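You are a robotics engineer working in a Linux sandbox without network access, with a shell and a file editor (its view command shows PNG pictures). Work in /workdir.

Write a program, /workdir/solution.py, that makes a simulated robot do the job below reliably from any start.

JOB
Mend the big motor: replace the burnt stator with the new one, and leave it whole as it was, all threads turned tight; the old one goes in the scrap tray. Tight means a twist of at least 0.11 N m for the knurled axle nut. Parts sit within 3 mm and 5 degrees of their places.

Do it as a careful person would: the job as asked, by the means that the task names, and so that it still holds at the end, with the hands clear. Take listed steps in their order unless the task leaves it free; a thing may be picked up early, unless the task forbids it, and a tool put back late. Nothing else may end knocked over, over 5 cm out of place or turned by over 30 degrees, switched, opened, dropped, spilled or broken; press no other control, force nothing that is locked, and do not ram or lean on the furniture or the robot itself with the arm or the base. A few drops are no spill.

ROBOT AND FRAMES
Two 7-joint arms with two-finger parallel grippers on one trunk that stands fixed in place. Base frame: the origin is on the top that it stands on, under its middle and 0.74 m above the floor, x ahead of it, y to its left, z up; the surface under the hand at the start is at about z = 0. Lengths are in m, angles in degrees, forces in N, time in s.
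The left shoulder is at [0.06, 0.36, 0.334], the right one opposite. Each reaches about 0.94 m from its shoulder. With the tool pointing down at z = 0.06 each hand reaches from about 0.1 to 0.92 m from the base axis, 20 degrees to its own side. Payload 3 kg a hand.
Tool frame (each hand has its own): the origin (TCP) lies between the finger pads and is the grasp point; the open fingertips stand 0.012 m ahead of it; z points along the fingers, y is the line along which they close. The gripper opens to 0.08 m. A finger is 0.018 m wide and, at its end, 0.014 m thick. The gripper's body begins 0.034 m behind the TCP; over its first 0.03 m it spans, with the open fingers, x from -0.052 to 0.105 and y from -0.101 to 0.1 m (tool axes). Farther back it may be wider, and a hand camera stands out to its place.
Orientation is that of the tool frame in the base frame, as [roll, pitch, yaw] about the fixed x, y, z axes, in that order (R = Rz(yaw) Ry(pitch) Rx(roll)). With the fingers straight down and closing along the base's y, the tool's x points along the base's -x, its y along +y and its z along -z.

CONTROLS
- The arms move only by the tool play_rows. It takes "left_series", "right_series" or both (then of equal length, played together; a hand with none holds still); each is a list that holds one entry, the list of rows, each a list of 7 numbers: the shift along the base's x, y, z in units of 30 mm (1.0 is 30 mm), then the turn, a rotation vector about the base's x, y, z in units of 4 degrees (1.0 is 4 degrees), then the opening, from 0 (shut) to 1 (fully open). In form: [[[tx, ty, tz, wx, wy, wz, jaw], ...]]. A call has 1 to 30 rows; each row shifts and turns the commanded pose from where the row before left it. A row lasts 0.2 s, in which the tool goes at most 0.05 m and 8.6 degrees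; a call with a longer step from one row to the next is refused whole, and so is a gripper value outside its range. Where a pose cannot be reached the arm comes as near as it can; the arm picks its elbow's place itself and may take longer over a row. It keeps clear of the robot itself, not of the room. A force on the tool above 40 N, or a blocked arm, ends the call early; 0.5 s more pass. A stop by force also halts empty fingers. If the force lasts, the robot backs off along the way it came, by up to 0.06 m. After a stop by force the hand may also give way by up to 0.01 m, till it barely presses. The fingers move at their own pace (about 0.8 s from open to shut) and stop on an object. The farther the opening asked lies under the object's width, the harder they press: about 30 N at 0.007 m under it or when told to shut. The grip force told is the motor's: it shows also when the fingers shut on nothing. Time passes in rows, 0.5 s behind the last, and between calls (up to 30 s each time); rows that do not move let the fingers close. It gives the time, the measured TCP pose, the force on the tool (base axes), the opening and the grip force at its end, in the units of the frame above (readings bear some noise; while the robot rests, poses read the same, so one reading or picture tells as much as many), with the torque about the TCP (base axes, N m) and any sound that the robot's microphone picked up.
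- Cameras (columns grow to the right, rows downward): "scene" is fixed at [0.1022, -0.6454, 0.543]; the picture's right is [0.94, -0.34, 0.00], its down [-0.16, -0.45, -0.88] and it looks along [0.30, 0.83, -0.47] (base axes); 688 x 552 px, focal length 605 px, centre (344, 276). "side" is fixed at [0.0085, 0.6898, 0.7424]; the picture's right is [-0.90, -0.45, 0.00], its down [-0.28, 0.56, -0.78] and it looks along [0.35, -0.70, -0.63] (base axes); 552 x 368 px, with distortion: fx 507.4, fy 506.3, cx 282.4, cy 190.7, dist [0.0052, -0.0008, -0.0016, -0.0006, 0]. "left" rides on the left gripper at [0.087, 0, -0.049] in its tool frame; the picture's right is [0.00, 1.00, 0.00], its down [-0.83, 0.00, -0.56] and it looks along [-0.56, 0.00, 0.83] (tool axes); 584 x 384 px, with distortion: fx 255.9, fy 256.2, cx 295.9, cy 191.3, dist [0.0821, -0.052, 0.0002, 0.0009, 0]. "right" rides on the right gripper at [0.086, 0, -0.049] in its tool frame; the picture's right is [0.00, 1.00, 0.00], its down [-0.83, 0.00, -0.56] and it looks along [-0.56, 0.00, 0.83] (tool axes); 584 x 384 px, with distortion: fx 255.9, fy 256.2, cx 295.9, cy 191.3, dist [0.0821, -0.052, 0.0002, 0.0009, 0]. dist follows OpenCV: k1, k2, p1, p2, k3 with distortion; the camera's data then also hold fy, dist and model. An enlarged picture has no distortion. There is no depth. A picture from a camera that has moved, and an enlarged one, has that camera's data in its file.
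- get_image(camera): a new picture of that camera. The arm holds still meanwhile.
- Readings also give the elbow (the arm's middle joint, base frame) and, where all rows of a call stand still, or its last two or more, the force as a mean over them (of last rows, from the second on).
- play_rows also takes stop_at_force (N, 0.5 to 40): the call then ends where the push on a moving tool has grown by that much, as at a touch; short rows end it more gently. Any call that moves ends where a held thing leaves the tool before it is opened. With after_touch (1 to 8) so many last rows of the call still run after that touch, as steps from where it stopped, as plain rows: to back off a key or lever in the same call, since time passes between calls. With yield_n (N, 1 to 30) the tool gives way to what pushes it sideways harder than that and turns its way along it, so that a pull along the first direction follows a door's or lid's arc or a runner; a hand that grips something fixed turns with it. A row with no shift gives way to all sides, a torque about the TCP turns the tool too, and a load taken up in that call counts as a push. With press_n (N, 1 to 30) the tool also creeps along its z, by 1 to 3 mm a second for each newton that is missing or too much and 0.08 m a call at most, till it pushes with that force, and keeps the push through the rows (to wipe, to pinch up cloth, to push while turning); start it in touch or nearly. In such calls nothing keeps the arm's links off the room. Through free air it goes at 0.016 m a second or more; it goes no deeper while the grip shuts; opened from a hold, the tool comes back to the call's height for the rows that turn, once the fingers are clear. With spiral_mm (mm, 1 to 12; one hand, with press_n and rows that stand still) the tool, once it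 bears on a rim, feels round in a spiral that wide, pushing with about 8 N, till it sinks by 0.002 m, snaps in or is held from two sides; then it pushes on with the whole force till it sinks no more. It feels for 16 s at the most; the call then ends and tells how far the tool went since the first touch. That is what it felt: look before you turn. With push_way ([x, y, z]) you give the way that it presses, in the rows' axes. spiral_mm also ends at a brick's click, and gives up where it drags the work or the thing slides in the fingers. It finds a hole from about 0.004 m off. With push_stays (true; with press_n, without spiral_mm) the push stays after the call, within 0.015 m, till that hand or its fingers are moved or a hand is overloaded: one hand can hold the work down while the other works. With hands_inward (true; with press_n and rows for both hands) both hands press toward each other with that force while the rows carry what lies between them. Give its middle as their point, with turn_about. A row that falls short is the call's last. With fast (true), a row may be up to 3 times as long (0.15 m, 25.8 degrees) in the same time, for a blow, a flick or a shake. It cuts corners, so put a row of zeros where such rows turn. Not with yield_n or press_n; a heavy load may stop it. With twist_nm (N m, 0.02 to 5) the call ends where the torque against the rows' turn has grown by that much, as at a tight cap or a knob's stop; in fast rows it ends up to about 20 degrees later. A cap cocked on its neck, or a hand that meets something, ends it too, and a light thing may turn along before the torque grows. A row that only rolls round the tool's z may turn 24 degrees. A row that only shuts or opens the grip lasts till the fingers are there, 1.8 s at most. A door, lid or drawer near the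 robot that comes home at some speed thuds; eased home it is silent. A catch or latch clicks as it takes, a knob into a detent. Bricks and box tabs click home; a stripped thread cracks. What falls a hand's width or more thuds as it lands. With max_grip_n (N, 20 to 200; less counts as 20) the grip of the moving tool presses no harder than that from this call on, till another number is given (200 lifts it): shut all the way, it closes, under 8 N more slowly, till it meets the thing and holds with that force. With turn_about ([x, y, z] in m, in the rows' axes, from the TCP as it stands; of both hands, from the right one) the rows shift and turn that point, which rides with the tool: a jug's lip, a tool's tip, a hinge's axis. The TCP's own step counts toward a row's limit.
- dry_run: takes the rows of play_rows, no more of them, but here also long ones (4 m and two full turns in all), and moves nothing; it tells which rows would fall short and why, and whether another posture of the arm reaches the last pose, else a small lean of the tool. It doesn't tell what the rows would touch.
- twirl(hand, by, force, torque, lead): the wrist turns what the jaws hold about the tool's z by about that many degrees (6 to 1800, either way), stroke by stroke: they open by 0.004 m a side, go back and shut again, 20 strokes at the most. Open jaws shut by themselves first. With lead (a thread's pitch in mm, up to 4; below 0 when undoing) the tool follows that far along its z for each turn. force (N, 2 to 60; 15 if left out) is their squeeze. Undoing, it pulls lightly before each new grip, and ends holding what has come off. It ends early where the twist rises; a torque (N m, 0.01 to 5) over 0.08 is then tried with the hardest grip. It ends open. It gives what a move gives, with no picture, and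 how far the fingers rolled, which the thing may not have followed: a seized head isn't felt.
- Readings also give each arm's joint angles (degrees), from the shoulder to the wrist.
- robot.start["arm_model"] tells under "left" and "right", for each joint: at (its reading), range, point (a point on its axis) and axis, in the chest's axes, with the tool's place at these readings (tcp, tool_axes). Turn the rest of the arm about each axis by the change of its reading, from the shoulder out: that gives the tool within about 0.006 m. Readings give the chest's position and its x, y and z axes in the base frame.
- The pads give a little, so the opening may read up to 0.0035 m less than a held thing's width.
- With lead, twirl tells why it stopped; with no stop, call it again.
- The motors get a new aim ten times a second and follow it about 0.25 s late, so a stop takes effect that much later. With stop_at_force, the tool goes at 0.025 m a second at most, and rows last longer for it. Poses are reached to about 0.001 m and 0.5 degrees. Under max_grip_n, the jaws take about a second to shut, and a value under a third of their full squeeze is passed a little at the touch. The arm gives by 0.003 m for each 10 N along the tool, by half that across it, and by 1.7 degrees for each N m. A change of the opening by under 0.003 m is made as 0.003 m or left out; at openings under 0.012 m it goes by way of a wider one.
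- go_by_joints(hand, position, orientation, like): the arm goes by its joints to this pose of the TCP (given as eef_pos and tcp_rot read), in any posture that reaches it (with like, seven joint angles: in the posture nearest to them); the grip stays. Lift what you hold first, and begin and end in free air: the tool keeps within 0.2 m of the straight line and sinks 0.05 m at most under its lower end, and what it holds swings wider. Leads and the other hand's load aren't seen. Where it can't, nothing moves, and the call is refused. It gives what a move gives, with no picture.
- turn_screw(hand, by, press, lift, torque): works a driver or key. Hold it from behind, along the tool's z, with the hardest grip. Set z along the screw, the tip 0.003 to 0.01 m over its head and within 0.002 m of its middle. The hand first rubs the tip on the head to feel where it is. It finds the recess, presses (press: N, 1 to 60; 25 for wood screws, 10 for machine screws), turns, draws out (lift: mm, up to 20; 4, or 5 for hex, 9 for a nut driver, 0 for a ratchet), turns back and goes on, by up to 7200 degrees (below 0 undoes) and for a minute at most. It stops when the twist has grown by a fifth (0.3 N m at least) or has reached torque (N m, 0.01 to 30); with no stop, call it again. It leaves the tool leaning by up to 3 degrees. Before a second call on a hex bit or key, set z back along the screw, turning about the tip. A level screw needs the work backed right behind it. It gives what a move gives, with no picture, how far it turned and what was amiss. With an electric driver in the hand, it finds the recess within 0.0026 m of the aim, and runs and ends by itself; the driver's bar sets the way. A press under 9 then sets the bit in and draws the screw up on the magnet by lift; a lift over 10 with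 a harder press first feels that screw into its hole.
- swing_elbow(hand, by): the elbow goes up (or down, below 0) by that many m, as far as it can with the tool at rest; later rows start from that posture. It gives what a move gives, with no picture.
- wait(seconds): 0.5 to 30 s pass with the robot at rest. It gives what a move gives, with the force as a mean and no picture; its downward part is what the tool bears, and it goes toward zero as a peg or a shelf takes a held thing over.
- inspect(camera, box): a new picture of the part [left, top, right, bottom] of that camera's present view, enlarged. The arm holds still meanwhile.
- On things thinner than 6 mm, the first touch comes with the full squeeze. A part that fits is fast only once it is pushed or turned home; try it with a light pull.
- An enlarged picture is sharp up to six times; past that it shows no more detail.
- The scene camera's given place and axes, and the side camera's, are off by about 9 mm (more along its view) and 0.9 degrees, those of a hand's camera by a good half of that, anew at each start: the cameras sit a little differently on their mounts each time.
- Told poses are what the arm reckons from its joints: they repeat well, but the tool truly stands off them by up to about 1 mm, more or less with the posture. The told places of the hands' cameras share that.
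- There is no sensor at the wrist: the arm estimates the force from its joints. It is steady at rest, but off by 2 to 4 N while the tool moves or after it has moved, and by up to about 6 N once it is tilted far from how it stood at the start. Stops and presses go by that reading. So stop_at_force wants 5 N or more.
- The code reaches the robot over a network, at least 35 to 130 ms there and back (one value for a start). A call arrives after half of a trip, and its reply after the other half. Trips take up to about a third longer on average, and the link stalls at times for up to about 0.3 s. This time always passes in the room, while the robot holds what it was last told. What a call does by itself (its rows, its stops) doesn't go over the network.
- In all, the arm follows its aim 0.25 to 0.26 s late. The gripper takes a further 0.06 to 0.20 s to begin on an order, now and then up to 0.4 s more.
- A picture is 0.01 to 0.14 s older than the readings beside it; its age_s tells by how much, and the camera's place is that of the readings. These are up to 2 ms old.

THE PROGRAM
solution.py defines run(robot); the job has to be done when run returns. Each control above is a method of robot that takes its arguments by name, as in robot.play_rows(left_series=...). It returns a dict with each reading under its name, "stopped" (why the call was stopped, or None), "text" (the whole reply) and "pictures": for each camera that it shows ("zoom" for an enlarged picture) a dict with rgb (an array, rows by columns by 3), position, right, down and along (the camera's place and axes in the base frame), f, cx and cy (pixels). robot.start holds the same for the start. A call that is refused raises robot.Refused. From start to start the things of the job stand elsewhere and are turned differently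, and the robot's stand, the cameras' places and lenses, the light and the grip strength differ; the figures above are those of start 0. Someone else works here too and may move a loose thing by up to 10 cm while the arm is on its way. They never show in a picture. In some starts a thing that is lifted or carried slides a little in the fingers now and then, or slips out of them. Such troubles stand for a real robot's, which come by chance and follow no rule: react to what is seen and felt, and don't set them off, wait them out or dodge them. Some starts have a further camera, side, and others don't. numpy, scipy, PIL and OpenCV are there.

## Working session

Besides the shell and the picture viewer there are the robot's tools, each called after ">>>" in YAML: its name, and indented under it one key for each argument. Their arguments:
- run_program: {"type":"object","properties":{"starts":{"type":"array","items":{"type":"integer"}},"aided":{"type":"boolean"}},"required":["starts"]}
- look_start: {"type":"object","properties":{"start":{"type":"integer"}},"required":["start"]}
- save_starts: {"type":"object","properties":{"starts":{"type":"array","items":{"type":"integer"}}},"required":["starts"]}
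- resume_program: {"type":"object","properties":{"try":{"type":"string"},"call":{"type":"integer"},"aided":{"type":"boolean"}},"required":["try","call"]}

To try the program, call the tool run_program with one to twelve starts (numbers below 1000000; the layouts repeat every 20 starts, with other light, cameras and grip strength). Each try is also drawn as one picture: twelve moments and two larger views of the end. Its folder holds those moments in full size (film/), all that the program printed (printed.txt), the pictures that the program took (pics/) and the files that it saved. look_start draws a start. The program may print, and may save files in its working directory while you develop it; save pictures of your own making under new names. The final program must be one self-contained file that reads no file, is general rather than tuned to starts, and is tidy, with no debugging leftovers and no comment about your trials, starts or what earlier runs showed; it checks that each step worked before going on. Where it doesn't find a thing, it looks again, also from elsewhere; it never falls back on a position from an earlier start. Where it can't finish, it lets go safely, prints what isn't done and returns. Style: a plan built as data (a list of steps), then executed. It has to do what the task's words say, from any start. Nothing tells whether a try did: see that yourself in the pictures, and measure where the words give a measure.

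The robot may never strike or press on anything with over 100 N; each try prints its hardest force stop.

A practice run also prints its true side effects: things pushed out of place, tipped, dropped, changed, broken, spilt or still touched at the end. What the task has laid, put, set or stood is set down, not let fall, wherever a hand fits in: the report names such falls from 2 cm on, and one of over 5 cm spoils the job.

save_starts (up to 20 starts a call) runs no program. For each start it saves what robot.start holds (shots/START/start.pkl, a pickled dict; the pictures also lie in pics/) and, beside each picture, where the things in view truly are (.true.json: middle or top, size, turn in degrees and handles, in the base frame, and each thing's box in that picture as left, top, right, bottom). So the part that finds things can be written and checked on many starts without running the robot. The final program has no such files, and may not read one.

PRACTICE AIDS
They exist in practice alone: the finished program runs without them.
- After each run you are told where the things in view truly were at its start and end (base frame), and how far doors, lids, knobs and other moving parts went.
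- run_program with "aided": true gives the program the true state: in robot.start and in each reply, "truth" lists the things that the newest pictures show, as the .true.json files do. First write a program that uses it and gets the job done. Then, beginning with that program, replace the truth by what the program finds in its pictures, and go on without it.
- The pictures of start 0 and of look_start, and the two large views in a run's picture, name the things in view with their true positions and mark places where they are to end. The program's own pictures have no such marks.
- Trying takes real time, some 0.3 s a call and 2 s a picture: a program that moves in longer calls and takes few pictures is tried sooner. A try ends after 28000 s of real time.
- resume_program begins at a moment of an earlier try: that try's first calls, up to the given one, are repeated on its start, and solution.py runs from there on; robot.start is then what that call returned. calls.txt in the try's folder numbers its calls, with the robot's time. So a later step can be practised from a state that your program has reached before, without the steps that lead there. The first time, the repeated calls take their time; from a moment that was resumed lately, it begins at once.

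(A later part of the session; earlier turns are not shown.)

```bash
cd /workdir/dev && cat src/30_bench.py src/55_moves.py
```

```text
def box_points(xs, ys, zs, step=0.009):
    """Points on the faces of a box."""
    lines = [np.linspace(*ends, int(abs(ends[1] - ends[0]) / step) + 2) for ends in (xs, ys, zs)]
    grid = np.stack(np.meshgrid(*lines, indexing="ij"), axis=-1)
    shell = np.ones(grid.shape[:3], bool)
    shell[1:-1, 1:-1, 1:-1] = False
    return grid[shell]


def hand_points(gap, sweep=False):
    """The hand's outline in the tool frame: body, clamp, camera, wrist and fingers, and maybe all that they sweep."""
    boxes = [box_points((-0.03, 0.03), (-0.104, 0.104), (-0.075, -0.036)),
             box_points((-0.03, 0.03), (-0.104, 0.104), (-0.112, -0.075), 0.014),
             box_points((-0.052, -0.03), (-0.018, 0.018), (-0.08, -0.042)),
             box_points((0.03, 0.105), (-0.015, 0.015), (-0.06, -0.034)),
             *(ring(0.072, z, 36) for z in np.linspace(-0.175, -0.115, 6)),
             *(ring(0.072, z, 16) for z in np.linspace(-0.30, -0.20, 4))]
    for side in (-1, 1):
        inner = side * gap / 2
        for thickness, zs in ((0.015, (-0.006, 0.012)), (0.020, (-0.014, -0.010)), (0.026, (-0.036, -0.020))):
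            boxes.append(box_points((-0.009, 0.009), (0 if sweep else inner, inner + side * thickness), zs, 0.007))
    return np.vstack(boxes)


def ring(radius, z, count=24):
    angles = np.arange(count) * 360 / count
    return np.column_stack([radius * heading(angles).T, np.full(count, z)])


def part_points(part):
    """A part's outline about its middle."""
    points = [ring(part.radius, -part.height / 2), ring(part.radius, part.height / 2)]
    if part is PROPELLER:
        points.append(box_points((-0.016, 0.016), (-BLADE_REACH, BLADE_REACH), (-0.018, 0)))
    return np.vstack(points)


Block = namedtuple("Block", "x y yaw half_x half_y radius top slope")


def block(centre, top, half=(0, 0), yaw=0, radius=0, slope=0):
    """An upright obstacle: a rounded box, whose front may slope back."""
    return Block(centre[0], centre[1], yaw, *half, radius, top, slope)


def clearance(points, blocks):
    """The least distance between the points and the obstacles."""
    x, y, yaw, half_x, half_y, radius, top, slope = np.array(blocks).T[:, :, None]
    cos, sin = heading(yaw)
    east, north, z = points[:, 0] - x, points[:, 1] - y, points[:, 2]
    along, across = east * cos + north * sin, north * cos - east * sin
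    beside = np.hypot(np.maximum(abs(along) - half_x, 0), np.maximum(abs(across) - half_y, 0)) - radius
    off_slope = np.where(slope > 0, (z - slope * (along + half_x)) / np.hypot(1, slope), -1)
    return np.maximum(beside, np.maximum(z - top, off_slope)).min()


ROBOT_BLOCKS = [block((0, 0), 0.05, radius=0.05), block((-0.03, 0), 0.105, (0.097, 0.019), radius=0.005),
                block((-0.06, 0), 0.6, (0.07, 0.02)),
                *(block((0.06, y), 0.45, radius=0.08) for y in (-0.36, 0.36)),
                *(block((-0.01, y), 0.03, (0.08, 0.10)) for y in (-0.36, 0.36))]


class Bench:
    """What has been seen on the table, and the room that it leaves to the hand."""

    def __init__(self):
        self.axle = None        # x, y
        self.plate_yaw = 0.0
        self.tray = None        # Place
        self.leaflet = None     # Place of the middle of its foot, yaw toward its back
        self.table = None       # TableMap
        self.places = {}        # Part -> Place; a held or lost part has none
        self.home_yaw = {}      # Part -> its turn in the whole motor
        self.missed_at = {}     # Part -> x, y from which it was last searched for

    def on_axle(self, part, underside=None, yaw=None):
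        z = (part.seat if underside is None else underside) + part.height / 2
        yaw = self.home_yaw.get(part, 0.0) if yaw is None else yaw
        return Place(np.array([*self.axle, z]), yaw, mounted=True)

    def level_at(self, point):
        """The height of what a thing would rest on at a point: the plate, the tray's floor or the table."""
        if np.all(abs((point[:2] - self.axle) @ turn("z", self.plate_yaw)[:2, :2]) < PLATE_HALF):
            return PLATE_TOP
        return TRAY_FLOOR if np.all(abs((point - self.tray.centre) @ self.tray.axes)[:2] < TRAY_HALF) else 0

    def in_range(self, part, point):
        return (np.linalg.norm(point[:2] - self.axle) < WORK_RADIUS
                or np.linalg.norm(point[:2] - self.missed_at.get(part, self.axle)) < STRAY)

    def could_hold(self, part, centre):
        """Whether a part could be at a point: in range, and not where something else is."""
        others = [(place.centre, 0.6 * other.radius) for other, place in self.places.items()
                  if other is not part and not place.mounted]
        screws = [(np.array([*self.axle, 0]) + turn("z", self.plate_yaw) @ (PLATE_SCREW * [x, y, 1]), 0.005)
                  for x, y in product((-1, 1), repeat=2) if part is NUT]
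        taken = any(np.linalg.norm((centre - point)[:2]) < reach and centre[2] < point[2] + part.height
                    for point, reach in others + screws)
        return self.in_range(part, centre) and not taken and clearance(centre[None], self.fixtures()) >= 0

    def walls(self):
        return [block((self.table.far_edge + 0.1, 0), 1.0, (0.1, 1.0))] if self.table else []

    def fixtures(self):
        """The obstacles that are no part of the job: the robot, the wall and the leaflet."""
        blocks = ROBOT_BLOCKS + self.walls()
        if self.leaflet:
            middle = self.leaflet.centre[:2] + LEAFLET_HALF[0] * heading(self.leaflet.yaw)
            blocks.append(block(middle, LEAFLET_TOP, LEAFLET_HALF, self.leaflet.yaw, slope=LEAFLET_SLOPE))
        return blocks

    def blocks(self, without=(), motor=True):
        blocks = self.fixtures()
        if self.tray:
            for quarter in range(4):
                yaw = self.tray.yaw + 90 * quarter
                wall = self.tray.centre[:2] + (TRAY_HALF[quarter % 2] - 0.002) * heading(yaw)
                blocks.append(block(wall, TRAY_RIM, (0, TRAY_HALF[1 - quarter % 2]), yaw, 0.003))
        if self.axle is not None and motor:
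            blocks += [block(self.axle, PLATE_TOP - 0.001, PLATE_HALF, self.plate_yaw),
                       block(self.axle, 0.049, radius=FLANGE_RADIUS), block(self.axle, AXLE_TOP, radius=0.008)]
        for part, place in self.places.items():
            if part in without or (place.mounted and not motor):
                continue
            top = place.centre[2] + part.half_height(place.tip)
            reach = np.hypot(part.radius, part.height / 2 * heading(place.tip)[1])
            blocks.append(block(place.centre, top, radius=reach))
            if part is PROPELLER:
                blocks.append(block(place.centre, place.centre[2] + 0.014, (0.016, BLADE_REACH), place.yaw))
        return blocks


def room(pose, shape, blocks):
    """Clearance of a shape given in the tool frame, with the hand at pose."""
    return clearance(pose[:3] + shape @ tool_axes(*pose[3:]).T, blocks)


def strain(pose):
    """How awkward a pose is: wrist too near, too far, too straight, rolled far, or back by the trunk."""
    pointing = tool_axes(*pose[3:])[:, 2]
    wrist = pose[:3] - 0.21 * pointing
    reach, way = np.linalg.norm((wrist - SHOULDER)[:2]), bearing_of(wrist - SHOULDER)
    excesses = [0.46 - reach, reach - 0.68, pointing[:2] @ heading(way) - 0.35, abs(way - pose[3] + 45) - 110,
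                0.15 - wrist[0], 0.25 - np.linalg.norm(wrist[:2] - LEFT_SHOULDER)]
    return np.maximum(0, excesses) @ [0.7, 2, 0.5, 0.002, 2, 2]


def yaws_at(point, step=5):
    """The yaws that the wrist's roll allows over a point."""
    middle = bearing_of(point[:2] - SHOULDER[:2]) + 45
    return np.arange(np.ceil((middle - 145) / step) * step, middle + 145, step)


class Hand:
    """Moves the hand about the bench, and takes and lets go of parts."""

    def __init__(self, arm, bench):
        self.arm, self.bench = arm, bench
        self.held = None        # Part
        self.grip = None        # Grip
        self.shunned = []       # poses in which a grasp has failed, or on the way to which the arm was stopped
        self.taken = {}         # Part -> a spot that proved to be taken as it was set down there

    @property
    def askew(self):
        """Whether the held part is gripped at another lean than the one at which it goes on the axle."""
        return self.grip.tip(self.held.lean) > 8

    def load(self):
        """The held part's outline in the tool frame."""
        return self.grip.offset + part_points(self.held) @ self.grip.axes.T

    def shape(self, wider=0.0):
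        """The hand with what it holds, in the tool frame."""
        points = hand_points(max(self.arm.gap + wider, 0.01))
        return np.vstack([points, self.load()]) if self.held else points

    def swings_clear(self, way):
        """Whether the hand keeps off the wall, and its load off all that is too tall to pass over."""
        risks = [(self.shape(), [wall]) for wall in self.bench.walls()]
        if self.held:
            risks.append((self.load(), [tall for tall in self.bench.fixtures() if tall.top >= HIGH]))
        poses = np.vstack([np.linspace(start, end, 20) for start, end in zip(way, way[1:])])
        spaces = ([room(pose, shape, blocks) for pose in poses] for shape, blocks in risks)
        return all(min(space) > min(0.01, space[0], space[-1]) - 0.002 for space in spaces)

    def way_over(self, *corners):
        """Up, across by the corners and down, no higher than the obstacles call for."""
        shape, blocks = self.shape(), [low for low in self.bench.blocks() if low.top < HIGH]
        z = max(corner[2] for corner in corners)
        for start, end in zip(corners, corners[1:]):
            span = end - start
            count = int(max(np.linalg.norm(span[:2]) / 0.015, np.abs(span[3:]).max() / 8)) + 2
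            for pose in np.linspace(start, end, count):
                while z < HIGH and room(at_height(pose, z), shape, blocks) < (0.012 if count > 2 else 0.002):
                    z += 0.01
        return [at_height(corner, z) for corner in corners] + [corners[-1]]

    def way_to(self, goal, then=()):
        """The simplest way to a pose that the arm can follow, if there is one."""
        start = self.arm.pose
        detours = [[], [at_height(goal, max(goal[2], OPEN_SPACE[2]))],
                   [np.array([*goal[:3], *start[3:]])], [np.array([*start[:3], *goal[3:]])],
                   [np.array([*OPEN_SPACE, *start[3:]]), np.array([*OPEN_SPACE, *goal[3:]])]]
        inward = np.array([*(0.12 * heading(bearing_of(SHOULDER - start[:3]))), 0, 0, 0])
        for draw_back, detour in product((False, True), detours):
            way = self.way_over(start, start + inward)[:-1] if draw_back else [start]
            way += self.way_over(way[-1], *detour, goal)
            if self.swings_clear(way) and self.arm.reaches([*way, *then]):
                return way
            if np.linalg.norm(start[:2] - SHOULDER[:2]) < 0.55 and detour is detours[-1]:
                break
        return None

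    def is_cornered(self):
        return not self.way_to(np.array([*OPEN_SPACE, 90, 0]))

    def travel(self, goal):
        way = self.way_to(goal)
        if not way:
            raise Setback("the arm has no way there")
        try:
            for pose in way:
                self.arm.move(pose)
        except Bump:
            self.shunned.append(goal)
            raise

    def cheapest(self, options, shape, blocks, least):
        """The cheapest of the (cost, pose, ...) options that has room for a shape and can be reached."""
        refused = list(self.shunned)
        queue = [(cost + strain(pose), number, None) for number, (cost, pose, *_) in enumerate(options)]
        heapq.heapify(queue)
        while queue and len(refused) < len(self.shunned) + 40:
            cost, number, heeded = heapq.heappop(queue)
            pose = options[number][1]
            if heeded is None:
                space = room(pose, shape, blocks)
                if space >= least:
                    heapq.heappush(queue, (cost + 15 * max(0, 0.015 - space), number, 0))
            elif heeded < len(refused):
                unlike = np.linalg.norm((refused[heeded:] - pose) / [0.06, 0.06, 0.06, 40, 30], axis=1)
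                heapq.heappush(queue, (cost + 0.2 * np.maximum(0, 1 - unlike).sum(), number, len(refused)))
            elif self.way_to(at_height(pose, pose[2] + 0.045), then=[pose]):
                return options[number][1:]
            else:
                refused.append(pose)
        return None

    def best(self, options, shape, blocks, least=0.002):
        """The cheapest option, with the arm unwound first if it reaches none as it stands."""
        choice = self.cheapest(options, shape, blocks, least)
        if not choice and (self.held or self.arm.wound_up or self.is_cornered()):
            self.arm.unwind()
            choice = self.cheapest(options, shape, blocks, least)
        return choice

    def aim_camera(self, point, distance):
        """Look down on a point as straight as the arm allows; tell whether it got there."""
        point, options = np.array([*point, 0])[:3], []
        for lean, yaw, more in product((18, 34, 0, -18), yaws_at(point, 30), (0, 0.04, 0.08)):
            stand = point - tool_axes(yaw, lean) @ (CAMERA + (distance + more) * SIGHT)
            options.append((abs(lean - 18) / 150 + abs(yaw - 90) / 500 + 3 * more, np.array([*stand, yaw, lean])))
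        choice = self.best(options, self.shape(), self.bench.blocks(), 0.012)
        if choice:
            self.travel(choice[0])
        return bool(choice)

    def grasp_options(self, part, place):
        """Ways to take a part, each with a cost for what it leaves to be put right."""
        yaws, lying = yaws_at(place.centre), 20 < place.tip < 160
        askew = dict.fromkeys(yaws, 0)
        if part is PROPELLER or lying:
            square, period = (place.yaw + 90 * (not lying), 180) if part is PROPELLER else (place.yaw, 90)
            askew = {yaw + more: 0.2 * bool(more)
                     for yaw in snapped(yaws, square, period) for more in range(-30, 31, 15)}
        underside = max(0, place.centre[2] - part.half_height(place.tip))
        hold = part.radius + 0.003 if 45 < place.tip < 135 else part.hold
        most = min(max(0.007, part.height / 4), 2 * part.half_height(place.tip) - 0.004)
        liked = 90 if place.mounted else self.arm.pose[3]
        for lean, shift in [(part.lean, 0)] if place.mounted else product(LEANS, np.linspace(-most, most, 5)):
            z = underside + max(hold, fingertip_depth(lean) + 0.0015)
            for yaw, cost in askew.items():
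                pose = np.array([*(place.centre[:2] + shift * heading(yaw)), z, yaw, lean])
                grip = Grip.on(place, pose)
                cost += 30 * abs(shift - most * lying * place.axes[:2, 2] @ heading(yaw)) + abs(yaw - liked) / 3000
                cost += grip.tip(grip.lean) / 30 if place.tip > 20 else 0.6 * (lean != part.lean or shift != 0)
                yield cost, pose, grip

    def grasp_for(self, part, place, without=()):
        """The hand's pose and the grip for taking a part; off centre, to sweep it out of a corner, if need be."""
        options = list(self.grasp_options(part, place))
        if part.two_sided and part is not NUT and place.tip > 45:
            options += self.grasp_options(part, place.flipped)
        blocks = self.bench.blocks((part, *without), motor=not place.mounted)
        choice = self.best(options, hand_points(part.opening), blocks)
        if choice or place.mounted:
            return choice
        asides = [(20 * closer, side * ((FULL_GAP - part.opening) / 2 + closer))
                  for closer in (0, 0.0055) for side in (-1, 1)]
        options = [(cost + risk, pose + [*(aside * heading(pose[3] + 90)), 0, 0, 0], grip)
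                   for cost, pose, grip in options for risk, aside in asides]
        return self.best(options, hand_points(FULL_GAP, sweep=True), blocks, least=0.0005)

    def lower_round(self, part, place, pose):
        """Bring the open fingers down round a part."""
        self.arm.set_gap(part.opening + 2 * abs((place.centre - pose[:3])[:2] @ heading(pose[3] + 90)))
        top = max(place.centre[2] + part.half_height(place.tip), AXLE_TOP * place.mounted)
        self.arm.move(at_height(pose, top + 0.022), step=0.02)
        self.arm.feel(pose[2], force=8)
        if self.arm.point[2] > pose[2] + 0.002:
            self.shunned.append(pose)
            raise Setback("the hand did not get down round it")

    def shut_on(self, part, place):
        self.arm.set_gap(0)
        least, most = 2 * part.radius - 0.005, 2 * part.radius + 0.002
        if place.tip:
            least, most = min(least, part.height - 0.005), part.opening - 0.008
        if not least < self.arm.gap < most:
            self.shunned.append(self.arm.pose)
            if not place.mounted:
                del self.bench.places[part]
            raise Setback(f"the fingers shut to {self.arm.gap:.4f} m")

    def lift(self, part, place, grip):
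        """Lift a gripped part off the axle, or off the table and out from under the motor."""
        self.held, self.grip, self.arm.held_gap = part, grip, self.arm.gap
        del self.bench.places[part]
        pose, outward = self.arm.pose, (self.arm.point + self.arm.axes @ grip.offset)[:2] - self.bench.axle
        under = FLANGE_RADIUS + part.opening / 2 - np.linalg.norm(outward)
        if under > 0 and not place.mounted:
            self.arm.move(pose + [0, 0, 0.003, 0, 0])
            self.arm.move(pose + [*(under * heading(bearing_of(outward))), 0.003, 0, 0], step=0.005)
        rise = AXLE_TOP + 0.012 - place.centre[2] + part.half_height(place.tip) if place.mounted else 0
        if self.arm.feel(self.arm.point[2] + max(rise, 0.015), force=30):
            self.arm.held_gap, self.bench.places[part] = None, place
            raise Setback("it does not come free")

    def run_thread(self, way, **options):
        """Twirl the nut down (way 1) or up (way -1) its thread; tell why that ended, if it found an end."""
        pose, travel = self.arm.pose, 0
        while travel < 1.5 * (THREAD_START - NUT.seat):
            reply = self.arm.twirl(1800 * way, **options)
            if reply["stopped"]:
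                return reply["stopped"]
            travel += max(360, abs(reply["fingers rolled"])) / 360 * THREAD_PITCH / 1000
            z = np.clip(pose[2] - way * travel, NUT.seat + NUT.hold, THREAD_START + NUT.hold)
            self.arm.move(np.array([*pose[:2], z, self.arm.pose[3], 0]), step=0.01)
        return None

    def slide_down(self, home, slack):
        """Lower the hand to home, feeling for the hole wherever the part catches; tell whether it got there."""
        for _ in range(4):
            touched = self.arm.feel(home - 0.002)
            if not touched or self.arm.point[2] < home + slack:
                return True
            self.arm.press(6 if self.held is NUT else 8, spiral_mm=4)
        return False

    def standing_pose(self, spot, yaw):
        """The hand's pose in which the held part, as upright as may be, touches down at a spot."""
        grip = self.grip
        pose = grip.hand_pose(spot + [0, 0, self.held.half_height(grip.tip(grip.lean))], yaw)
        return at_height(pose, max(pose[2], spot[2] + fingertip_depth(grip.lean)))

    def set_down(self, spot, yaw):
        """Lower the held part until it stands, and let go; the first time that it stands too high, keep it."""
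        pose, tip = self.standing_pose(spot, yaw), self.grip.tip(self.grip.lean)
        self.arm.move(at_height(pose, self.arm.pose[2]), step=0.02)
        last_touch = np.inf
        while self.arm.feel(pose[2] - 0.001, force=5) and pose[2] + 0.003 < self.arm.point[2] < last_touch - 0.002:
            last_touch = self.arm.point[2]
        if self.arm.point[2] > pose[2] + 0.004 and self.held not in self.taken:
            self.taken[self.held] = spot[:2]
            raise Setback("something lies where it was to stand")
        yaw, tip = (yaw + self.grip.spin, 0) if tip < 45 else (bearing_of(self.arm.axes @ self.grip.axes[:, 2]), tip)
        self.let_go(self.held, Place(spot + [0, 0, self.held.half_height(tip)], yaw, tip))

    def let_go(self, part, place):
        self.held, self.bench.places[part] = None, place
        self.arm.set_gap(self.arm.gap + RELEASE)
        top = max(place.centre[2] + part.half_height(place.tip), AXLE_TOP * place.mounted)
        self.arm.move(at_height(self.arm.pose, max(top + 0.03, self.arm.point[2] + 0.045)), step=0.02)

    def back_off(self):
        """After a setback: loosen the fingers unless they still carry a part, rise, and get out of any dead end."""
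        if not self.arm.held_gap:
            self.held = None
            self.arm.set_gap(self.arm.gap + RELEASE)
        self.arm.feel(max(self.arm.point[2], AXLE_TOP + 0.05), force=15)
        self.arm.take_aim()
        if self.is_cornered():
            self.arm.unwind()
```

```bash
cd /workdir/dev && cat src/60_job.py
```

```text
class Job:
    """The steps of the plan."""

    def __init__(self, robot):
        self.arm = Arm(robot)
        self.bench = Bench()
        self.eyes = Eyes(self.arm, self.bench)
        self.hand = Hand(self.arm, self.bench)
        self.fitted = set()     # the parts that are back on the motor for good
        self.found = {part: [] for part in LOOKS}   # where searches have ended
        self.shifted = set()    # the parts that were moved out of another's way
        self.awkward = []       # spots where the hand could take a part only askew and to no gain

    # ---- finding and taking

    def sightings(self, part, near):
        """Places where a part seems to be: near a point, round the motor, then all over."""
        round_motor = [self.bench.axle + 0.07 * heading(angle) for angle in (270, 150, 30)]
        all_over = sorted(np.array([*product((0.1, 0.28, 0.46), (-0.35, -0.15, 0.05, 0.25, 0.45))]),
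                          key=lambda point: np.linalg.norm(point - near[:2]))
        for point in [near[:2], *round_motor, *all_over]:
            if self.bench.in_range(part, point) and self.hand.aim_camera(point, FAR):
                for rough in self.eyes.find(part, point):
                    self.hand.aim_camera(rough.centre, NEAR + part.height)
                    yield from filter(None, [self.eyes.measure(part, rough)])

    def search(self, part, near):
        """Look for a part that is not where it was, with less trust in what an earlier search came up with."""
        print(f"  looking for the {part.name}")
        self.bench.places.pop(part, None)
        self.bench.missed_at[part] = near[:2]
        best, most = None, 0
        for seen in self.sightings(part, near):
            trust = seen.score - 0.08 * sum(np.linalg.norm(seen.centre - centre) < 0.008 for centre in self.found[part])
            if trust > most:
                best, most = seen, trust
            if trust > SURE:
                break
        if not best:
            raise Unfinished(f"the {part.name} is nowhere to be seen")
        self.found[part].append(best.centre)
        return best

    def look_for(self, name, marks, near):
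        """Find a large thing by its marks from afar, and look at it again from nearer by."""
        for point in [near, *TABLE_VIEWS]:
            aimed = self.hand.aim_camera(point, FAR)
            rough = aimed and self.eyes.locate(marks, np.array(point), 0.14, self.hand.shape())
            if rough:
                self.hand.aim_camera(rough.centre, MIDWAY)
                return self.eyes.locate(marks, rough.centre, 0.03, self.hand.shape()) or rough
        raise Unfinished(f"the {name} is nowhere to be seen")

    def look_at(self, part):
        """See from here where a part is, and search if it is not in its place."""
        place = self.bench.places[part]
        self.bench.places[part] = self.eyes.measure(part, place) or self.search(part, place.centre)
        return self.bench.places[part]

    def hover_over(self, part):
        """Poise the hand over a part; give the pose and the grip for taking it."""
        place = self.bench.places[part]
        choice = self.hand.grasp_for(part, place)
        if not choice:
            raise OutOfReach(f"the hand cannot get at the {part.name}")
        self.hand.travel(at_height(choice[0], max(choice[0][2] + 0.045, AXLE_TOP + 0.03 if place.mounted else 0.07)))
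        return choice

    def reach_round(self, part):
        """Look until the part is seen under the poised hand, and bring the fingers down round it."""
        for _ in range(TRIES):
            expected = self.bench.places[part]
            pose, grip = self.hover_over(part)
            poised, seen = self.arm.pose, self.look_at(part)
            shift, swing = seen.centre - expected.centre, wrap(seen.yaw - expected.yaw, 180)
            turned = (part is PROPELLER or 20 < seen.tip < 160) and abs(swing) > 5
            if np.linalg.norm(shift) < 0.004 and abs(seen.tip - expected.tip) < 10 and not turned:
                if np.any(self.arm.pose != poised):
                    self.hand.travel(poised)
                pose = pose + [*shift, 0, 0]
                self.hand.lower_round(part, seen, pose)
                return seen, grip if seen.tip else Grip.on(seen, pose)
        raise Unfinished(f"the {part.name} does not stay where it is seen")

    def fetch(self, part):
        """Take a part from wherever it is and lift it free."""
        place, grip = self.reach_round(part)
        if part is NUT and place.mounted:
            self.hand.run_thread(-1)
        self.hand.shut_on(part, place)
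        self.hand.lift(part, place, grip)
        if self.hand.askew and grip.tip(grip.lean) > place.tip - 10:
            self.awkward.append(place.centre[:2])

    def check_grip(self):
        """See how the held part sits in the fingers now; tell whether it could go on the axle so."""
        part, grip = self.hand.held, self.hand.grip
        if self.hand.askew:
            return False
        seen = self.eyes.in_hand(part, grip)
        if seen is None:
            self.arm.stand(3)
            return False
        self.hand.grip = seen
        aside, _, z = tool_axes(0, seen.lean) @ seen.offset
        deeper = z + part.hold - part.height / 2
        return seen.tip(part.lean) < 4 and abs(aside) < 0.0035 and -0.005 < deeper < 0.002

    # ---- putting down

    def parking_options(self):
        """Free spots near the motor and in easy reach, away from fixtures, tray, new stator and what has fallen."""
        part, bench, grip = self.hand.held, self.bench, self.hand.grip
        keep_free = [bench.tray.centre[:2], *self.hand.taken.values()]
        keep_free += [place.centre[:2] for other, place in bench.places.items()
                      if not place.mounted and (other is NEW_STATOR or not self.is_parked(other, place))]
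        berth = 0.13 if part.height > 0.02 else 0.075
        blocks, outline, here = bench.blocks(), part_points(part)[::3] * [1, 1, 0], self.arm.pose
        for distance in np.arange(0.10, WORK_RADIUS - 0.03, 0.015):
            for angle in np.arange(0, 360, 0.9 / distance):
                spot = np.array([*(bench.axle + distance * heading(angle)), 0])
                space, bare = clearance(spot[None], blocks), bench.table.bare_round(spot[None])
                if space < part.radius + 0.028 or bare < 0.03:
                    continue
                cost = (distance + np.linalg.norm(spot[:2] - here[:2])) / 2
                cost += 1.5 * max(0, 0.1 - clearance(spot[None], bench.fixtures()))
                cost += 1.5 * max(0, np.linalg.norm((spot - SHOULDER)[:2]) - 0.6)
                if self.hand.askew:
                    # It has to be taken again at another lean, which needs more room if it is left on its side.
                    cost += 3 * strain(np.array([*spot, 90, 0]))
                    cost += 3 * max(0, 0.11 - min(space, bare)) * (grip.tip(grip.lean) > 45)
                    cost += 4 * sum(max(0, 0.1 - np.linalg.norm(spot[:2] - other)) for other in self.awkward)
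                for yaw in yaws_at(spot, 20):
                    points = spot + outline @ turn("z", yaw + grip.spin).T
                    if part is PROPELLER and min(clearance(points, blocks), bench.table.bare_round(points)) < 0.02:
                        continue
                    gaps = [np.linalg.norm(points[:, :2] - other, axis=1).min() for other in keep_free]
                    crowding = 2 * sum(max(0, berth - gap) for gap in gaps)
                    yield cost + crowding + abs(yaw - here[3]) / 1500, self.hand.standing_pose(spot, yaw), spot

    def stand_at(self, spot, yaw):
        self.hand.travel(self.hand.standing_pose(spot + [0, 0, 0.03], yaw))
        self.check_grip()
        self.hand.set_down(spot, yaw)

    def park(self):
        """Stand the held part on a free spot of the table."""
        part = self.hand.held
        choice = self.hand.best(list(self.parking_options()), self.hand.shape(RELEASE), self.bench.blocks(), 0.008)
        if not choice:
            raise Unfinished(f"there is no free spot for the {part.name}")
        pose, spot = choice
        self.stand_at(spot, pose[3])

    def lay_in_tray(self):
        """Stand the held part on the floor of the tray."""
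        for _ in range(TRIES):
            tray, options = self.bench.tray, []
            for yaw, shift in product(snapped(yaws_at(tray.centre), tray.yaw, 10), (0, 0.008)):
                spot = np.array([*(tray.centre[:2] - shift * heading(yaw)), TRAY_FLOOR])
                options.append((shift + abs(yaw - self.arm.pose[3]) / 3000, self.hand.standing_pose(spot, yaw), spot))
            choice = self.hand.best(options, self.hand.shape(RELEASE), self.bench.blocks(), -0.001)
            if not choice or self.hand.grip.tip(self.hand.grip.lean) > 20:
                return self.park()
            pose, spot = choice
            self.hand.travel(at_height(pose, pose[2] + 0.05))
            if self.eyes.sees_tray(self.hand.shape()):
                return self.stand_at(spot, pose[3])
            self.find_tray()
        raise Unfinished("the tray does not stay where it is seen")

    def mount(self):
        """Slide the held part down the axle to its seat; stand it down first if it is held badly."""
        part, bench, hand = self.hand.held, self.bench, self.hand
        if not self.check_grip():
            return self.park()
        seat = bench.on_axle(part, THREAD_START if part is NUT else None)
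        over = bench.on_axle(part, AXLE_TOP + 0.006).centre
        yaws = snapped(yaws_at(over), seat.yaw - hand.grip.spin, part.period)
        options = [(abs(yaw - 90) / 3000, hand.grip.hand_pose(seat.centre, yaw)) for yaw in yaws]
        choice = hand.best(options, self.hand.shape(RELEASE), bench.blocks(motor=False))
        if not choice:
            raise Unfinished(f"the hand cannot get at the motor with the {part.name}")
        yaw = choice[0][3]
        hand.travel(hand.grip.hand_pose(over + [0, 0, 0.008], yaw))
        if not self.check_grip():
            return self.park()
        yaw = snapped(yaw, seat.yaw - hand.grip.spin, part.period)[0]
        self.arm.move(hand.grip.hand_pose(over, yaw), step=0.02)
        if not hand.slide_down(hand.grip.hand_pose(seat.centre, yaw)[2], 0.004):
            hand.back_off()
            return self.park()
        seated = bench.on_axle(part)
        if part is NUT:
            hand.held, bench.places[part] = None, seat
            if not hand.run_thread(1, torque=0.15):
                print("  the nut spins without taking the thread, as it does when upside down")
                seated = seated.flipped
        hand.let_go(part, seated)

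    def tighten(self):
        """Turn the nut on in a fresh grip until the wrist measures more than the twist asked for."""
        for torque in TIGHT * np.array([1.6, 1.4, 1.2]):
            self.reach_round(NUT)
            outcome = self.arm.twirl(720, torque=float(torque))["stopped"] or ""
            self.arm.move(at_height(self.arm.pose, AXLE_TOP + 0.045), step=0.02)
            if "torque asked for" in outcome:
                print(f"  the nut bears a twist of {torque:.2f} N m")
                return
        raise Setback("the nut is not tight")

    def push_home(self):
        """Press on the propeller's dome until it snaps in, and try it with a light pull."""
        for force in (30, 33, 36):
            pose, _ = self.hover_over(PROPELLER)
            dome = PROPELLER.seat + PROPELLER.height + fingertip_depth(0)
            self.arm.set_gap(0)
            self.arm.feel(dome + 0.001)
            self.arm.feel(dome - 0.022, force, pace=0.0015)
            self.arm.move(at_height(pose, dome + 0.015), step=0.01)
            self.arm.set_gap(PROPELLER.opening)
            self.hand.shut_on(PROPELLER, self.reach_round(PROPELLER)[0])
            gripped, start = self.arm.point[2], self.arm.pose
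            self.arm.play(np.linspace(start, start + [0, 0, 0.003, 0, 0], 5)[1:])
            rise = self.arm.stand(2)["right_eef_pos"][2] - gripped
            self.arm.move(start, step=0.002)
            self.hand.let_go(PROPELLER, self.bench.on_axle(PROPELLER))
            if rise < 0.0015:
                return
        raise Unfinished("the propeller does not snap in")

    def bring(self, part, deliver, arrived):
        """Fetch a part and deliver it, again after each setback, until it is seen to be there.

        Gives False if other parts had to be moved first.
        """
        for _ in range(2 * TRIES):
            try:
                if not self.hand.held:
                    if part not in self.bench.places:
                        self.bench.places[part] = self.search(part, self.arm.point)
                    if arrived(part, self.bench.places[part]):
                        return True
                    self.fetch(part)
                deliver()
                self.look_at(part)
            except Setback as setback:
                print(f"  {part.name}: {setback}")
                self.hand.back_off()
            except OutOfReach:
                self.make_room(part)
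                return False
        raise Unfinished(f"the {part.name} could not be brought to its place")

    def move_aside(self, part):
        was = self.bench.places[part].centre
        self.shifted.add(part)
        self.bring(part, self.park, lambda _, now: np.linalg.norm(now.centre - was) > 0.02)

    def make_room(self, part):
        """Move what keeps the hand from a part: a loose neighbour, or else the top one on the axle."""
        places, place = self.bench.places, self.bench.places[part]
        mounted = [other for other in places if places[other].mounted]
        for other in [other for other in places if other not in {part, *mounted, *self.shifted}]:
            if self.hand.grasp_for(part, place, without=[other]):
                return self.move_aside(other)
        if not mounted or place.mounted or np.linalg.norm(place.centre[:2] - self.bench.axle) > 0.09:
            raise Unfinished(f"the hand cannot get at the {part.name}")
        self.take_off(max(mounted, key=lambda other: other.seat + other.height))
        self.move_aside(part)

    # ---- checks

    def is_parked(self, part, place):
        on_table = place.centre[2] - part.height / 2 < PLATE_TOP / 2
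        return on_table and not place.tip

    def is_in_tray(self, part, place):
        return self.bench.level_at(place.centre) == TRAY_FLOOR and place.centre[2] < TRAY_RIM

    # ---- the plan's steps

    def clear_left_arm(self):
        """Swing the left arm round until it points away from the work."""
        for angle, reach in ((45, 0.5), (90, 0.6), (135, 0.6)):
            point = [*(LEFT_SHOULDER + reach * heading(angle)), 0.45]
            reply = self.arm.call("go_by_joints", hand="left", position=[float(v) for v in point],
                                  orientation=[180, 0, 180 + angle], like=[-angle, 10, 0, 100, 0, 70, 0])
            if np.linalg.norm(np.subtract(point, reply["left_eef_pos"])) > 0.05:
                raise Unfinished("the left arm did not get out of the way")

    def survey(self):
        for point in TABLE_VIEWS:
            self.hand.aim_camera(point, FAR)
            self.eyes.overviews.append(self.eyes.wide(self.hand.shape()))
        motor = self.eyes.survey()
        self.eyes.set_motor(motor[:2], 0, 0)

    def calibrate(self):
        motor, views = self.look_for("motor", PLATE_MARKS, self.bench.axle), []
        self.eyes.set_motor(motor.centre[:2], motor.yaw, motor.yaw)
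        for z, yaw, lean in MOTOR_VIEWS:
            options = [(abs(swing) / 100 + 5 * rise, np.array([*self.bench.axle, z + rise, yaw + swing, lean]))
                       for swing in range(-45, 46, 15) for rise in (0, 0.02, 0.05)]
            choice = self.hand.best(options, self.hand.shape(), self.bench.blocks(), 0.008)
            if choice:
                self.hand.travel(choice[0])
                views.append(self.eyes.close(np.array([*self.bench.axle, 0.06]), 0.19))
        if len(views) < 3 or not self.eyes.calibrate(views):
            raise Setback("the motor could not be measured")

    def find_tray(self):
        self.bench.tray = self.look_for("tray", TRAY_MARKS, self.bench.tray.centre)

    def find_spare(self, part):
        table = self.bench.table
        marks = [(LOOKS[part].face[0], ring(0.018, part.height, 12)), ("table", ring(0.035, 0, 12))]
        _, likeliest = table.best_place(marks, [0], table.distance_from(self.bench.axle) < WORK_RADIUS)
        self.bench.places[part] = self.search(part, likeliest.centre)

    def take_off(self, part):
        self.fitted.discard(part)
        while not self.bring(part, self.park, self.is_parked):
            print(f"  room was made for the {part.name}")

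    def scrap(self, part):
        if not self.bring(part, self.lay_in_tray, self.is_in_tray):
            raise Setback("room had to be made for it first")

    def check_scrap(self, part):
        for _ in range(TRIES):
            self.find_tray()
            if self.is_in_tray(part, self.look_at(part)):
                return
            self.scrap(part)
        raise Unfinished(f"the {part.name} does not stay in the tray")

    def put_on(self, part):
        """Seat a part, and first any that belong under it and had to come off again."""
        for _ in range(TRIES):
            missing = [other for other in NEW_MOTOR[:NEW_MOTOR.index(part) + 1] if other not in self.fitted]
            if not missing:
                return
            if self.bring(missing[0], self.mount, Part.is_seated):
                secure = {NUT: self.tighten, PROPELLER: self.push_home}.get(missing[0])
                if secure:
                    secure()
                self.fitted.add(missing[0])
        raise Unfinished(f"the {part.name} could not be seated")

    def withdraw(self):
        self.arm.move(at_height(self.arm.pose, max(self.arm.pose[2], OPEN_SPACE[2])))

    # ---- carrying out the plan

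    def attempt(self, step, *arguments):
        """Carry out a step, again if it meets a setback."""
        for _ in range(3):
            try:
                return getattr(self, step)(*arguments)
            except Setback as setback:
                print(f"  {setback}")
                self.hand.back_off()
        raise Unfinished("it failed three times")

    def let_down(self):
        """Lower the held part onto whatever is under it, and let go."""
        self.arm.feel(fingertip_depth(self.arm.pose[4]), force=5)
        self.arm.held_gap = None
        self.hand.back_off()

    def give_up(self):
        """Stand down what the hand holds, and take the hand clear."""
        for step in ("park", "let_down", "withdraw"):
            try:
                if self.hand.held or step == "withdraw":
                    self.attempt(step)
            except Exception as trouble:
                print(f"could not {step.replace('_', ' ')}: {trouble}")


def run(robot):
    job = Job(robot)
    for number, (title, *step) in enumerate(PLAN):
        print(f"step {number + 1}: {title}")
        try:
            job.attempt(*step)
        except Exception as trouble:
            print(f"stopped: {trouble!r}")
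            job.give_up()
            print("not done: " + "; ".join(title for title, *_ in PLAN[number:]))
            return
    print("done: the motor is whole again with the new stator, and the burnt one is in the tray")
```

```bash
cd /workdir/dev && cat src/50_eyes.py; cat src/x_nut.py
```

```text
def round_edge(half, z, *margins):
    return np.vstack([rectangle(half, z, 5, margin)[:, 0] for margin in margins])


def across_leaflet(z, ys, before=0.0):
    return np.array([[z / LEAFLET_SLOPE - before, side * y, z] for y in ys for side in (-1, 1)])


PLATE_MARKS = [("motor", round_edge(PLATE_HALF, PLATE_TOP, -0.006)), ("table", round_edge(PLATE_HALF, 0, 0.008))]
MOTOR_MARKS = [*PLATE_MARKS, ("near_blue", ring(0.012, 0.08, 6))]   # the bell shows only from the side
TRAY_MARKS = [("red", round_edge(TRAY_HALF, TRAY_RIM, -0.002, -0.006)),
              ("not_red", round_edge(TRAY_HALF, TRAY_RIM, 0.002, 0.006))]
LEAFLET_MARKS = [("table", across_leaflet(0, np.arange(0.02, 0.21, 0.03), 0.008)),
                 ("grey", across_leaflet(0.012, np.arange(0.02, 0.21, 0.03))),
                 ("grey", across_leaflet(0.03, (0.19, 0.2))), ("table", across_leaflet(0.03, (0.22, 0.23)))]
STRETCH = 0.24             # of table that one view of a search spans
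SURE, FAINT = 0.5, 0.36    # scores of a match that needs no second thought, and of the poorest that counts


def shifts_within(reach, step, zs=(0,)):
    steps = np.arange(-reach, reach, step)
    return np.stack(np.meshgrid(steps, steps, zs), axis=-1).reshape(-1, 3)


def on_sight_line(view, point, z):
    return point + (point - view.position) * (z - point[2]) / (point[2] - view.position[2])


class Eyes:
    """Finds and measures things with the hand camera."""

    def __init__(self, arm, bench):
        self.arm, self.bench = arm, bench
        self.correction = np.zeros(6)   # of the camera's place and axes
        self.white = None               # the camera's colour cast
        self.lens = None                # the camera's data, in the tool frame
        self.overviews = []

    def wide(self, in_the_way):
        """The camera's whole view, down to the first of these points of the tool frame."""
        picture = self.arm.call("get_image", camera="right")["pictures"]["right"]
        point, axes = self.arm.point, self.arm.axes
        if self.lens is None:
            self.lens = {**picture, **{name: picture[name] @ axes for name in ("right", "down", "along")},
                         "position": (picture["position"] - point) @ axes}
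            light = View(picture, self.correction).light[picture["rgb"].max(axis=-1) < 240]
            brightest = light[light.min(axis=1) >= np.percentile(light.min(axis=1), 97)]
            self.white = np.median(brightest - brightest[:, 1:2], axis=0)
        view = View(picture, self.correction, self.white)
        view.frame[1] = view.project(point + in_the_way[in_the_way[:, 2] > 0] @ axes.T)[:, 1].min() - 10
        return view

    def close(self, point, size):
        """An enlarged view that spans size at a point."""
        whole, point = View(self.lens, self.correction), (point - self.arm.point) @ self.arm.axes
        extent = whole.frame * np.clip(size * whole.scale(point) / whole.frame[1], 1 / 6, 1)
        corner = np.clip(whole.project(point) - extent / 2, 0, whole.frame - extent)
        reply = self.arm.call("inspect", camera="right", box=[int(v) for v in (*corner, *(corner + extent))])
        return View(reply["pictures"]["zoom"], self.correction, self.white)

    # ---- the table

    def survey(self):
        """Find the bare table, the leaflet and the tray in the overviews; give about where the motor is."""
        bench = self.bench
        for view in self.overviews:
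            view.aim(self.correction)
        bench.table = table = TableMap(self.overviews, (0.35, 0.05), 0.6, 0.004)
        before_robot = table.cells[..., 0] > 0.1
        motor = table.best_place(MOTOR_MARKS, range(-90, 90, 10), before_robot)[1].centre
        at_hand = table.distance_from(motor[:2] if bench.axle is None else bench.axle) < WORK_RADIUS
        bench.tray = table.best_place(TRAY_MARKS, range(-90, 90, 5), at_hand)[1]
        off_the_wall = table.cells[..., 0] < table.far_edge - LEAFLET_HALF[0]
        score, leaflet = table.best_place(LEAFLET_MARKS, range(-60, 61, 2), at_hand & before_robot & off_the_wall)
        bench.leaflet = leaflet if score > 0.5 else None
        return motor

    def locate(self, marks, point, reach, in_the_way):
        """Where the thing with these marks is, if it is in view within reach of a point."""
        table = TableMap([self.wide(in_the_way)], point, reach + 0.09, 0.0015)
        score, place = table.best_place(marks, range(-90, 90, 3), table.distance_from(point[:2]) < reach)
        return place if score > 0.78 else None

    def sees_tray(self, in_the_way):
        """Whether what shows of the tray's rim is where it should be."""
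        view, tray = self.wide(in_the_way), self.bench.tray
        marks = [(view.colours[colour], tray.centre + points @ tray.axes.T) for colour, points in TRAY_MARKS]
        return all(view.read(mask, points).sum() >= 0.5 * view.shows(points).sum() for mask, points in marks)

    # ---- the motor

    def set_motor(self, axle, plate_yaw, propeller_yaw):
        bench = self.bench
        bench.axle, bench.plate_yaw = axle, plate_yaw
        bench.home_yaw = {part: plate_yaw for part in LOOKS} | {PROPELLER: propeller_yaw}
        bench.places = {part: bench.on_axle(part) for part in OLD_MOTOR}

    def fit_motor(self, views, plate_yaw):
        """Fit the motor and the camera's errors together: to the plate, then to the propeller as well."""
        plate, propeller = rectangle(PLATE_HALF, PLATE_TOP, 24), {view: np.zeros((0, 2, 3)) for view in views}
        z = self.bench.on_axle(PROPELLER).centre[2]

        def edges_of(view, values):
            x, y, plate_yaw, propeller_yaw, *correction = values
            view.aim(np.array(correction))
            return np.vstack([placed(plate, [x, y, 0], turn("z", plate_yaw)),
                              placed(propeller[view], [x, y, z], turn("z", propeller_yaw))])

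        spread = np.array([0.01, 0.01, 10, 3, 0.006, 0.006, 0.01, 0.01, 0.01, 0.01])
        values = [*self.bench.axle, plate_yaw, 0, *self.correction]
        values, _ = fit_edges(views, edges_of, values, spread, (36, 36, 20, 10, 5), shade=np.array([1.0, 0, -1]))
        centre = np.array([*values[:2], z])
        axes = Match(views[0], PROPELLER, centre).spun(centre, np.eye(3))
        values[3] = bearing_of(axes[:, 0])
        for view in views:
            propeller[view] = np.vstack([outline(PROPELLER, (view.position - centre) @ axes)[0], blade_edges()])
        return fit_edges(views, edges_of, values, spread, (8, 5, 3, 2))

    def calibrate(self, views):
        """Find the axle and correct the camera; tell whether the views fit well enough."""
        fits = [self.fit_motor(views, self.bench.plate_yaw + more) for more in range(0, 180, 30)]
        values, share = max(fits, key=lambda fit: fit[1])
        if share < 0.55:
            return False
        self.correction = values[4:]
        self.set_motor(values[:2], *values[2:4])
        self.survey()
        return True

    # ---- the parts

    def guesses(self, part, view, point, reach, tips):
        """The ways in which a part may rest where a point shows, in groups: by its tip, and on the motor."""
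        def at(underside, tip, yaw=0.0):
            return Place(on_sight_line(view, point, underside + part.half_height(tip)), yaw, tip)

        ends, step = (0,) if part.two_sided else (0, 180), round(0.15 / part.radius)
        groups = [[at(z, tip) for z in (0, PLATE_TOP)] for tip in ends]
        groups += [[at(TRAY_FLOOR, tip, yaw) for yaw in range(0, 180 if tip == 90 and part.two_sided else 360, step)]
                   for tip in tips if tip <= 90 or not part.two_sided]
        high = [at(z, tip) for z in np.arange(0.049, AXLE_TOP + 0.005, 0.008) for tip in ends]
        high = [guess for guess in high if np.linalg.norm(guess.centre[:2] - self.bench.axle) < reach + FLANGE_RADIUS]
        return [*groups, high]

    def place_of(self, part, view, sighting):
        """The place of a sighted part, put right to what it rests on; none if no part can be there."""
        bench, axes = self.bench, sighting.axes
        tip = np.degrees(np.arccos(np.clip(axes[2, 2], -1, 1)))
        if abs(wrap(tip, 90)) < 7:
            tip = 90 * round(tip / 90)
        yaw = bearing_of(axes[:, 1]) - 90
        if tip % 180:
            yaw = snapped(bearing_of(axes[:, 2]), yaw, 180 * (part is PROPELLER))[0]
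        place = Place(sighting.centre, yaw, tip, score=sighting.score - 0.04 * (bool(tip % 180) + bool(tip % 90)))
        place = place.flipped if part.two_sided and tip > 90 else place
        underside = place.centre[2] - part.half_height(tip)
        from_axle = np.linalg.norm(place.centre[:2] - bench.axle)
        if 0 < tip < 40 and from_axle < 0.6 * part.radius and 0.04 < underside < AXLE_TOP:
            return replace(place, mounted=True)
        if from_axle < 0.004 and underside > 0.04:
            seated = abs(underside - part.seat) < 0.0025
            return replace(place, centre=bench.on_axle(part, None if seated else underside).centre, mounted=True)
        # Its distance shows poorly, so it is taken to rest on what lies under it.
        level = bench.level_at(on_sight_line(view, place.centre, PLATE_TOP / 2 + part.half_height(tip)))
        level *= not tip % 90 or underside > level / 2
        if abs(underside - level) < 0.012 and not (part is PROPELLER and tip > 90):
            place = replace(place, centre=on_sight_line(view, place.centre, level + part.half_height(tip)))
        through_axle = from_axle < part.radius and underside < AXLE_TOP - 0.01
        supported = level - 0.012 < underside < (AXLE_TOP + 0.01 if from_axle < 0.06 else 0.04)
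        return place if supported and not through_axle and bench.could_hold(part, place.centre) else None

    def best_match(self, part, place, view):
        """The likeliest place of a part that is about at a place: as it was, elsewhere on the axle, or fallen."""
        match, found = Match(view, part, place.centre), []
        threaded = [self.bench.on_axle(part, z) for z in np.arange(part.seat, AXLE_TOP + 0.002, 0.002)]
        threaded = [guess for guess in threaded
                    if np.linalg.norm(on_sight_line(view, place.centre, guess.centre[2]) - guess.centre) < 0.025]
        cocked = [Place(guess.centre, yaw, 25) for guess in threaded[2::8] for yaw in range(0, 360, 30)]
        reach = max(0.012, part.radius)
        fallen = self.guesses(part, view, place.centre, reach, (25, 60, 90, 120, 155))
        for group in filter(None, [[place], threaded[:1], threaded[1:], cocked, *fallen]):
            for peak in islice(match.peaks(group, shifts_within(0.002 if group[0].mounted else reach, 0.0007)), 1):
                found.append(self.place_of(part, view, match.fitted(peak.centre, peak.axes)))
            first = found[0] if found else None
            if first and first.score > SURE and (part.is_seated(first) or not (first.tip or first.mounted)):
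                break
        return max(filter(None, found), key=lambda seen: seen.score, default=None)

    def measure(self, part, place):
        """Where exactly a part is, if it is about at a place; on the grey plate the nut shows best in a wide view."""
        close_up = 0.15 if part is PROPELLER else max(0.06, 4 * part.radius)
        for size, least in [(close_up, FAINT)] + [(STRETCH, SURE)] * (part is NUT):
            seen = self.best_match(part, place, self.close(place.centre, size))
            if seen and seen.score > least:
                # Only one end of the nut takes the thread, so keep track of which is which.
                return seen.flipped if part is NUT and seen.axes[:, 2] @ place.axes[:, 2] < -0.2 else seen
        return None

    def find(self, part, point):
        """Where a part seems to be in the stretch of table round a point; the likeliest place first."""
        point, reach = np.array([*point, 0]), 0.13
        view = self.close(point, STRETCH)
        guesses = list(chain(*self.guesses(part, view, point, reach, [90])))
        peaks = Match(view, part, point).peaks(guesses, shifts_within(reach, 0.001))
        peaks = (peak for peak in peaks if self.bench.could_hold(part, peak.centre))
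        found = [self.measure(part, peak) for peak in islice(peaks, 3)]
        return sorted(filter(None, found), key=lambda seen: -seen.score)

    def in_hand(self, part, grip):
        """How a held part sits in the fingers now; none if it is not seen there."""
        point, hand = self.arm.point, self.arm.axes
        centre, axes = point + hand @ grip.offset, hand @ grip.axes
        view = self.close(centre, 0.13 if part is PROPELLER else max(0.05, 3.6 * part.radius))
        match = Match(view, part, centre)
        slides = centre + shifts_within(0.003, 0.0005, np.arange(-0.012, 0.004, 0.0005))
        sighting = match.fitted(slides[match.scores(slides, axes, False).argmax()], axes, sweep=15)
        # Its distance shows poorly, and it slides downward rather than sideways.
        sight, aside = sighting.centre - view.position, (sighting.centre - centre)[:2]
        seen = sighting.centre - sight * (aside @ sight[:2]) / (sight[:2] @ sight[:2] + 0.12 * sight @ sight)
        offset = (seen - point) @ hand * [1, 0, 1]
        swing = Rotation.from_matrix(axes.T @ sighting.axes).as_rotvec(degrees=True)
        if sighting.score < FAINT:
            return None
        if np.hypot(*swing[:2]) < 3:
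            swing[:2] = 0
        slid = np.linalg.norm(offset - grip.offset) > 0.0015
        return Grip(offset if slid else grip.offset, grip.axes @ Rotation.from_rotvec(swing, degrees=True).as_matrix())

# drop the nut from the axle's top again and again, and fetch it back each time
SAID = 14
PLAN = PLAN[:7] + [("drop", "drop")] * 5 + [("take the hand clear", "withdraw")]
def _drop(self):
    rng = np.random.default_rng(self.arm.robot.n); part = NUT
    self.fetch(part)
    way = heading(rng.uniform(0, 360)); d = rng.uniform(0.003, 0.007)
    start = self.hand.grip.hand_pose(self.bench.on_axle(part, AXLE_TOP + 0.008).centre + [*(d * way), 0], 90)
    self.hand.travel(at_height(start, start[2] + 0.02)); self.arm.move(start, step=0.01)
    self.arm.set_gap(self.arm.gap + 0.02); self.arm.call("wait", seconds=2.5)
    self.arm.call("get_image", camera="side" if "side" in self.arm.robot.start["pictures"] else "scene")
    c, t = _true(self.eyes, part); n = self.arm.robot.n
    self.hand.back_off()
    try:
        self.bring(part, self.park, lambda p, now: self.is_parked(p, now) and p in self.found and self.hand.grip is not old) if (old := self.hand.grip) else None
    finally:
        print(f"DROP {t and (c.round(2).tolist(), t['tilt'])} calls {self.arm.robot.n - n}")
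Job.drop = _drop
```

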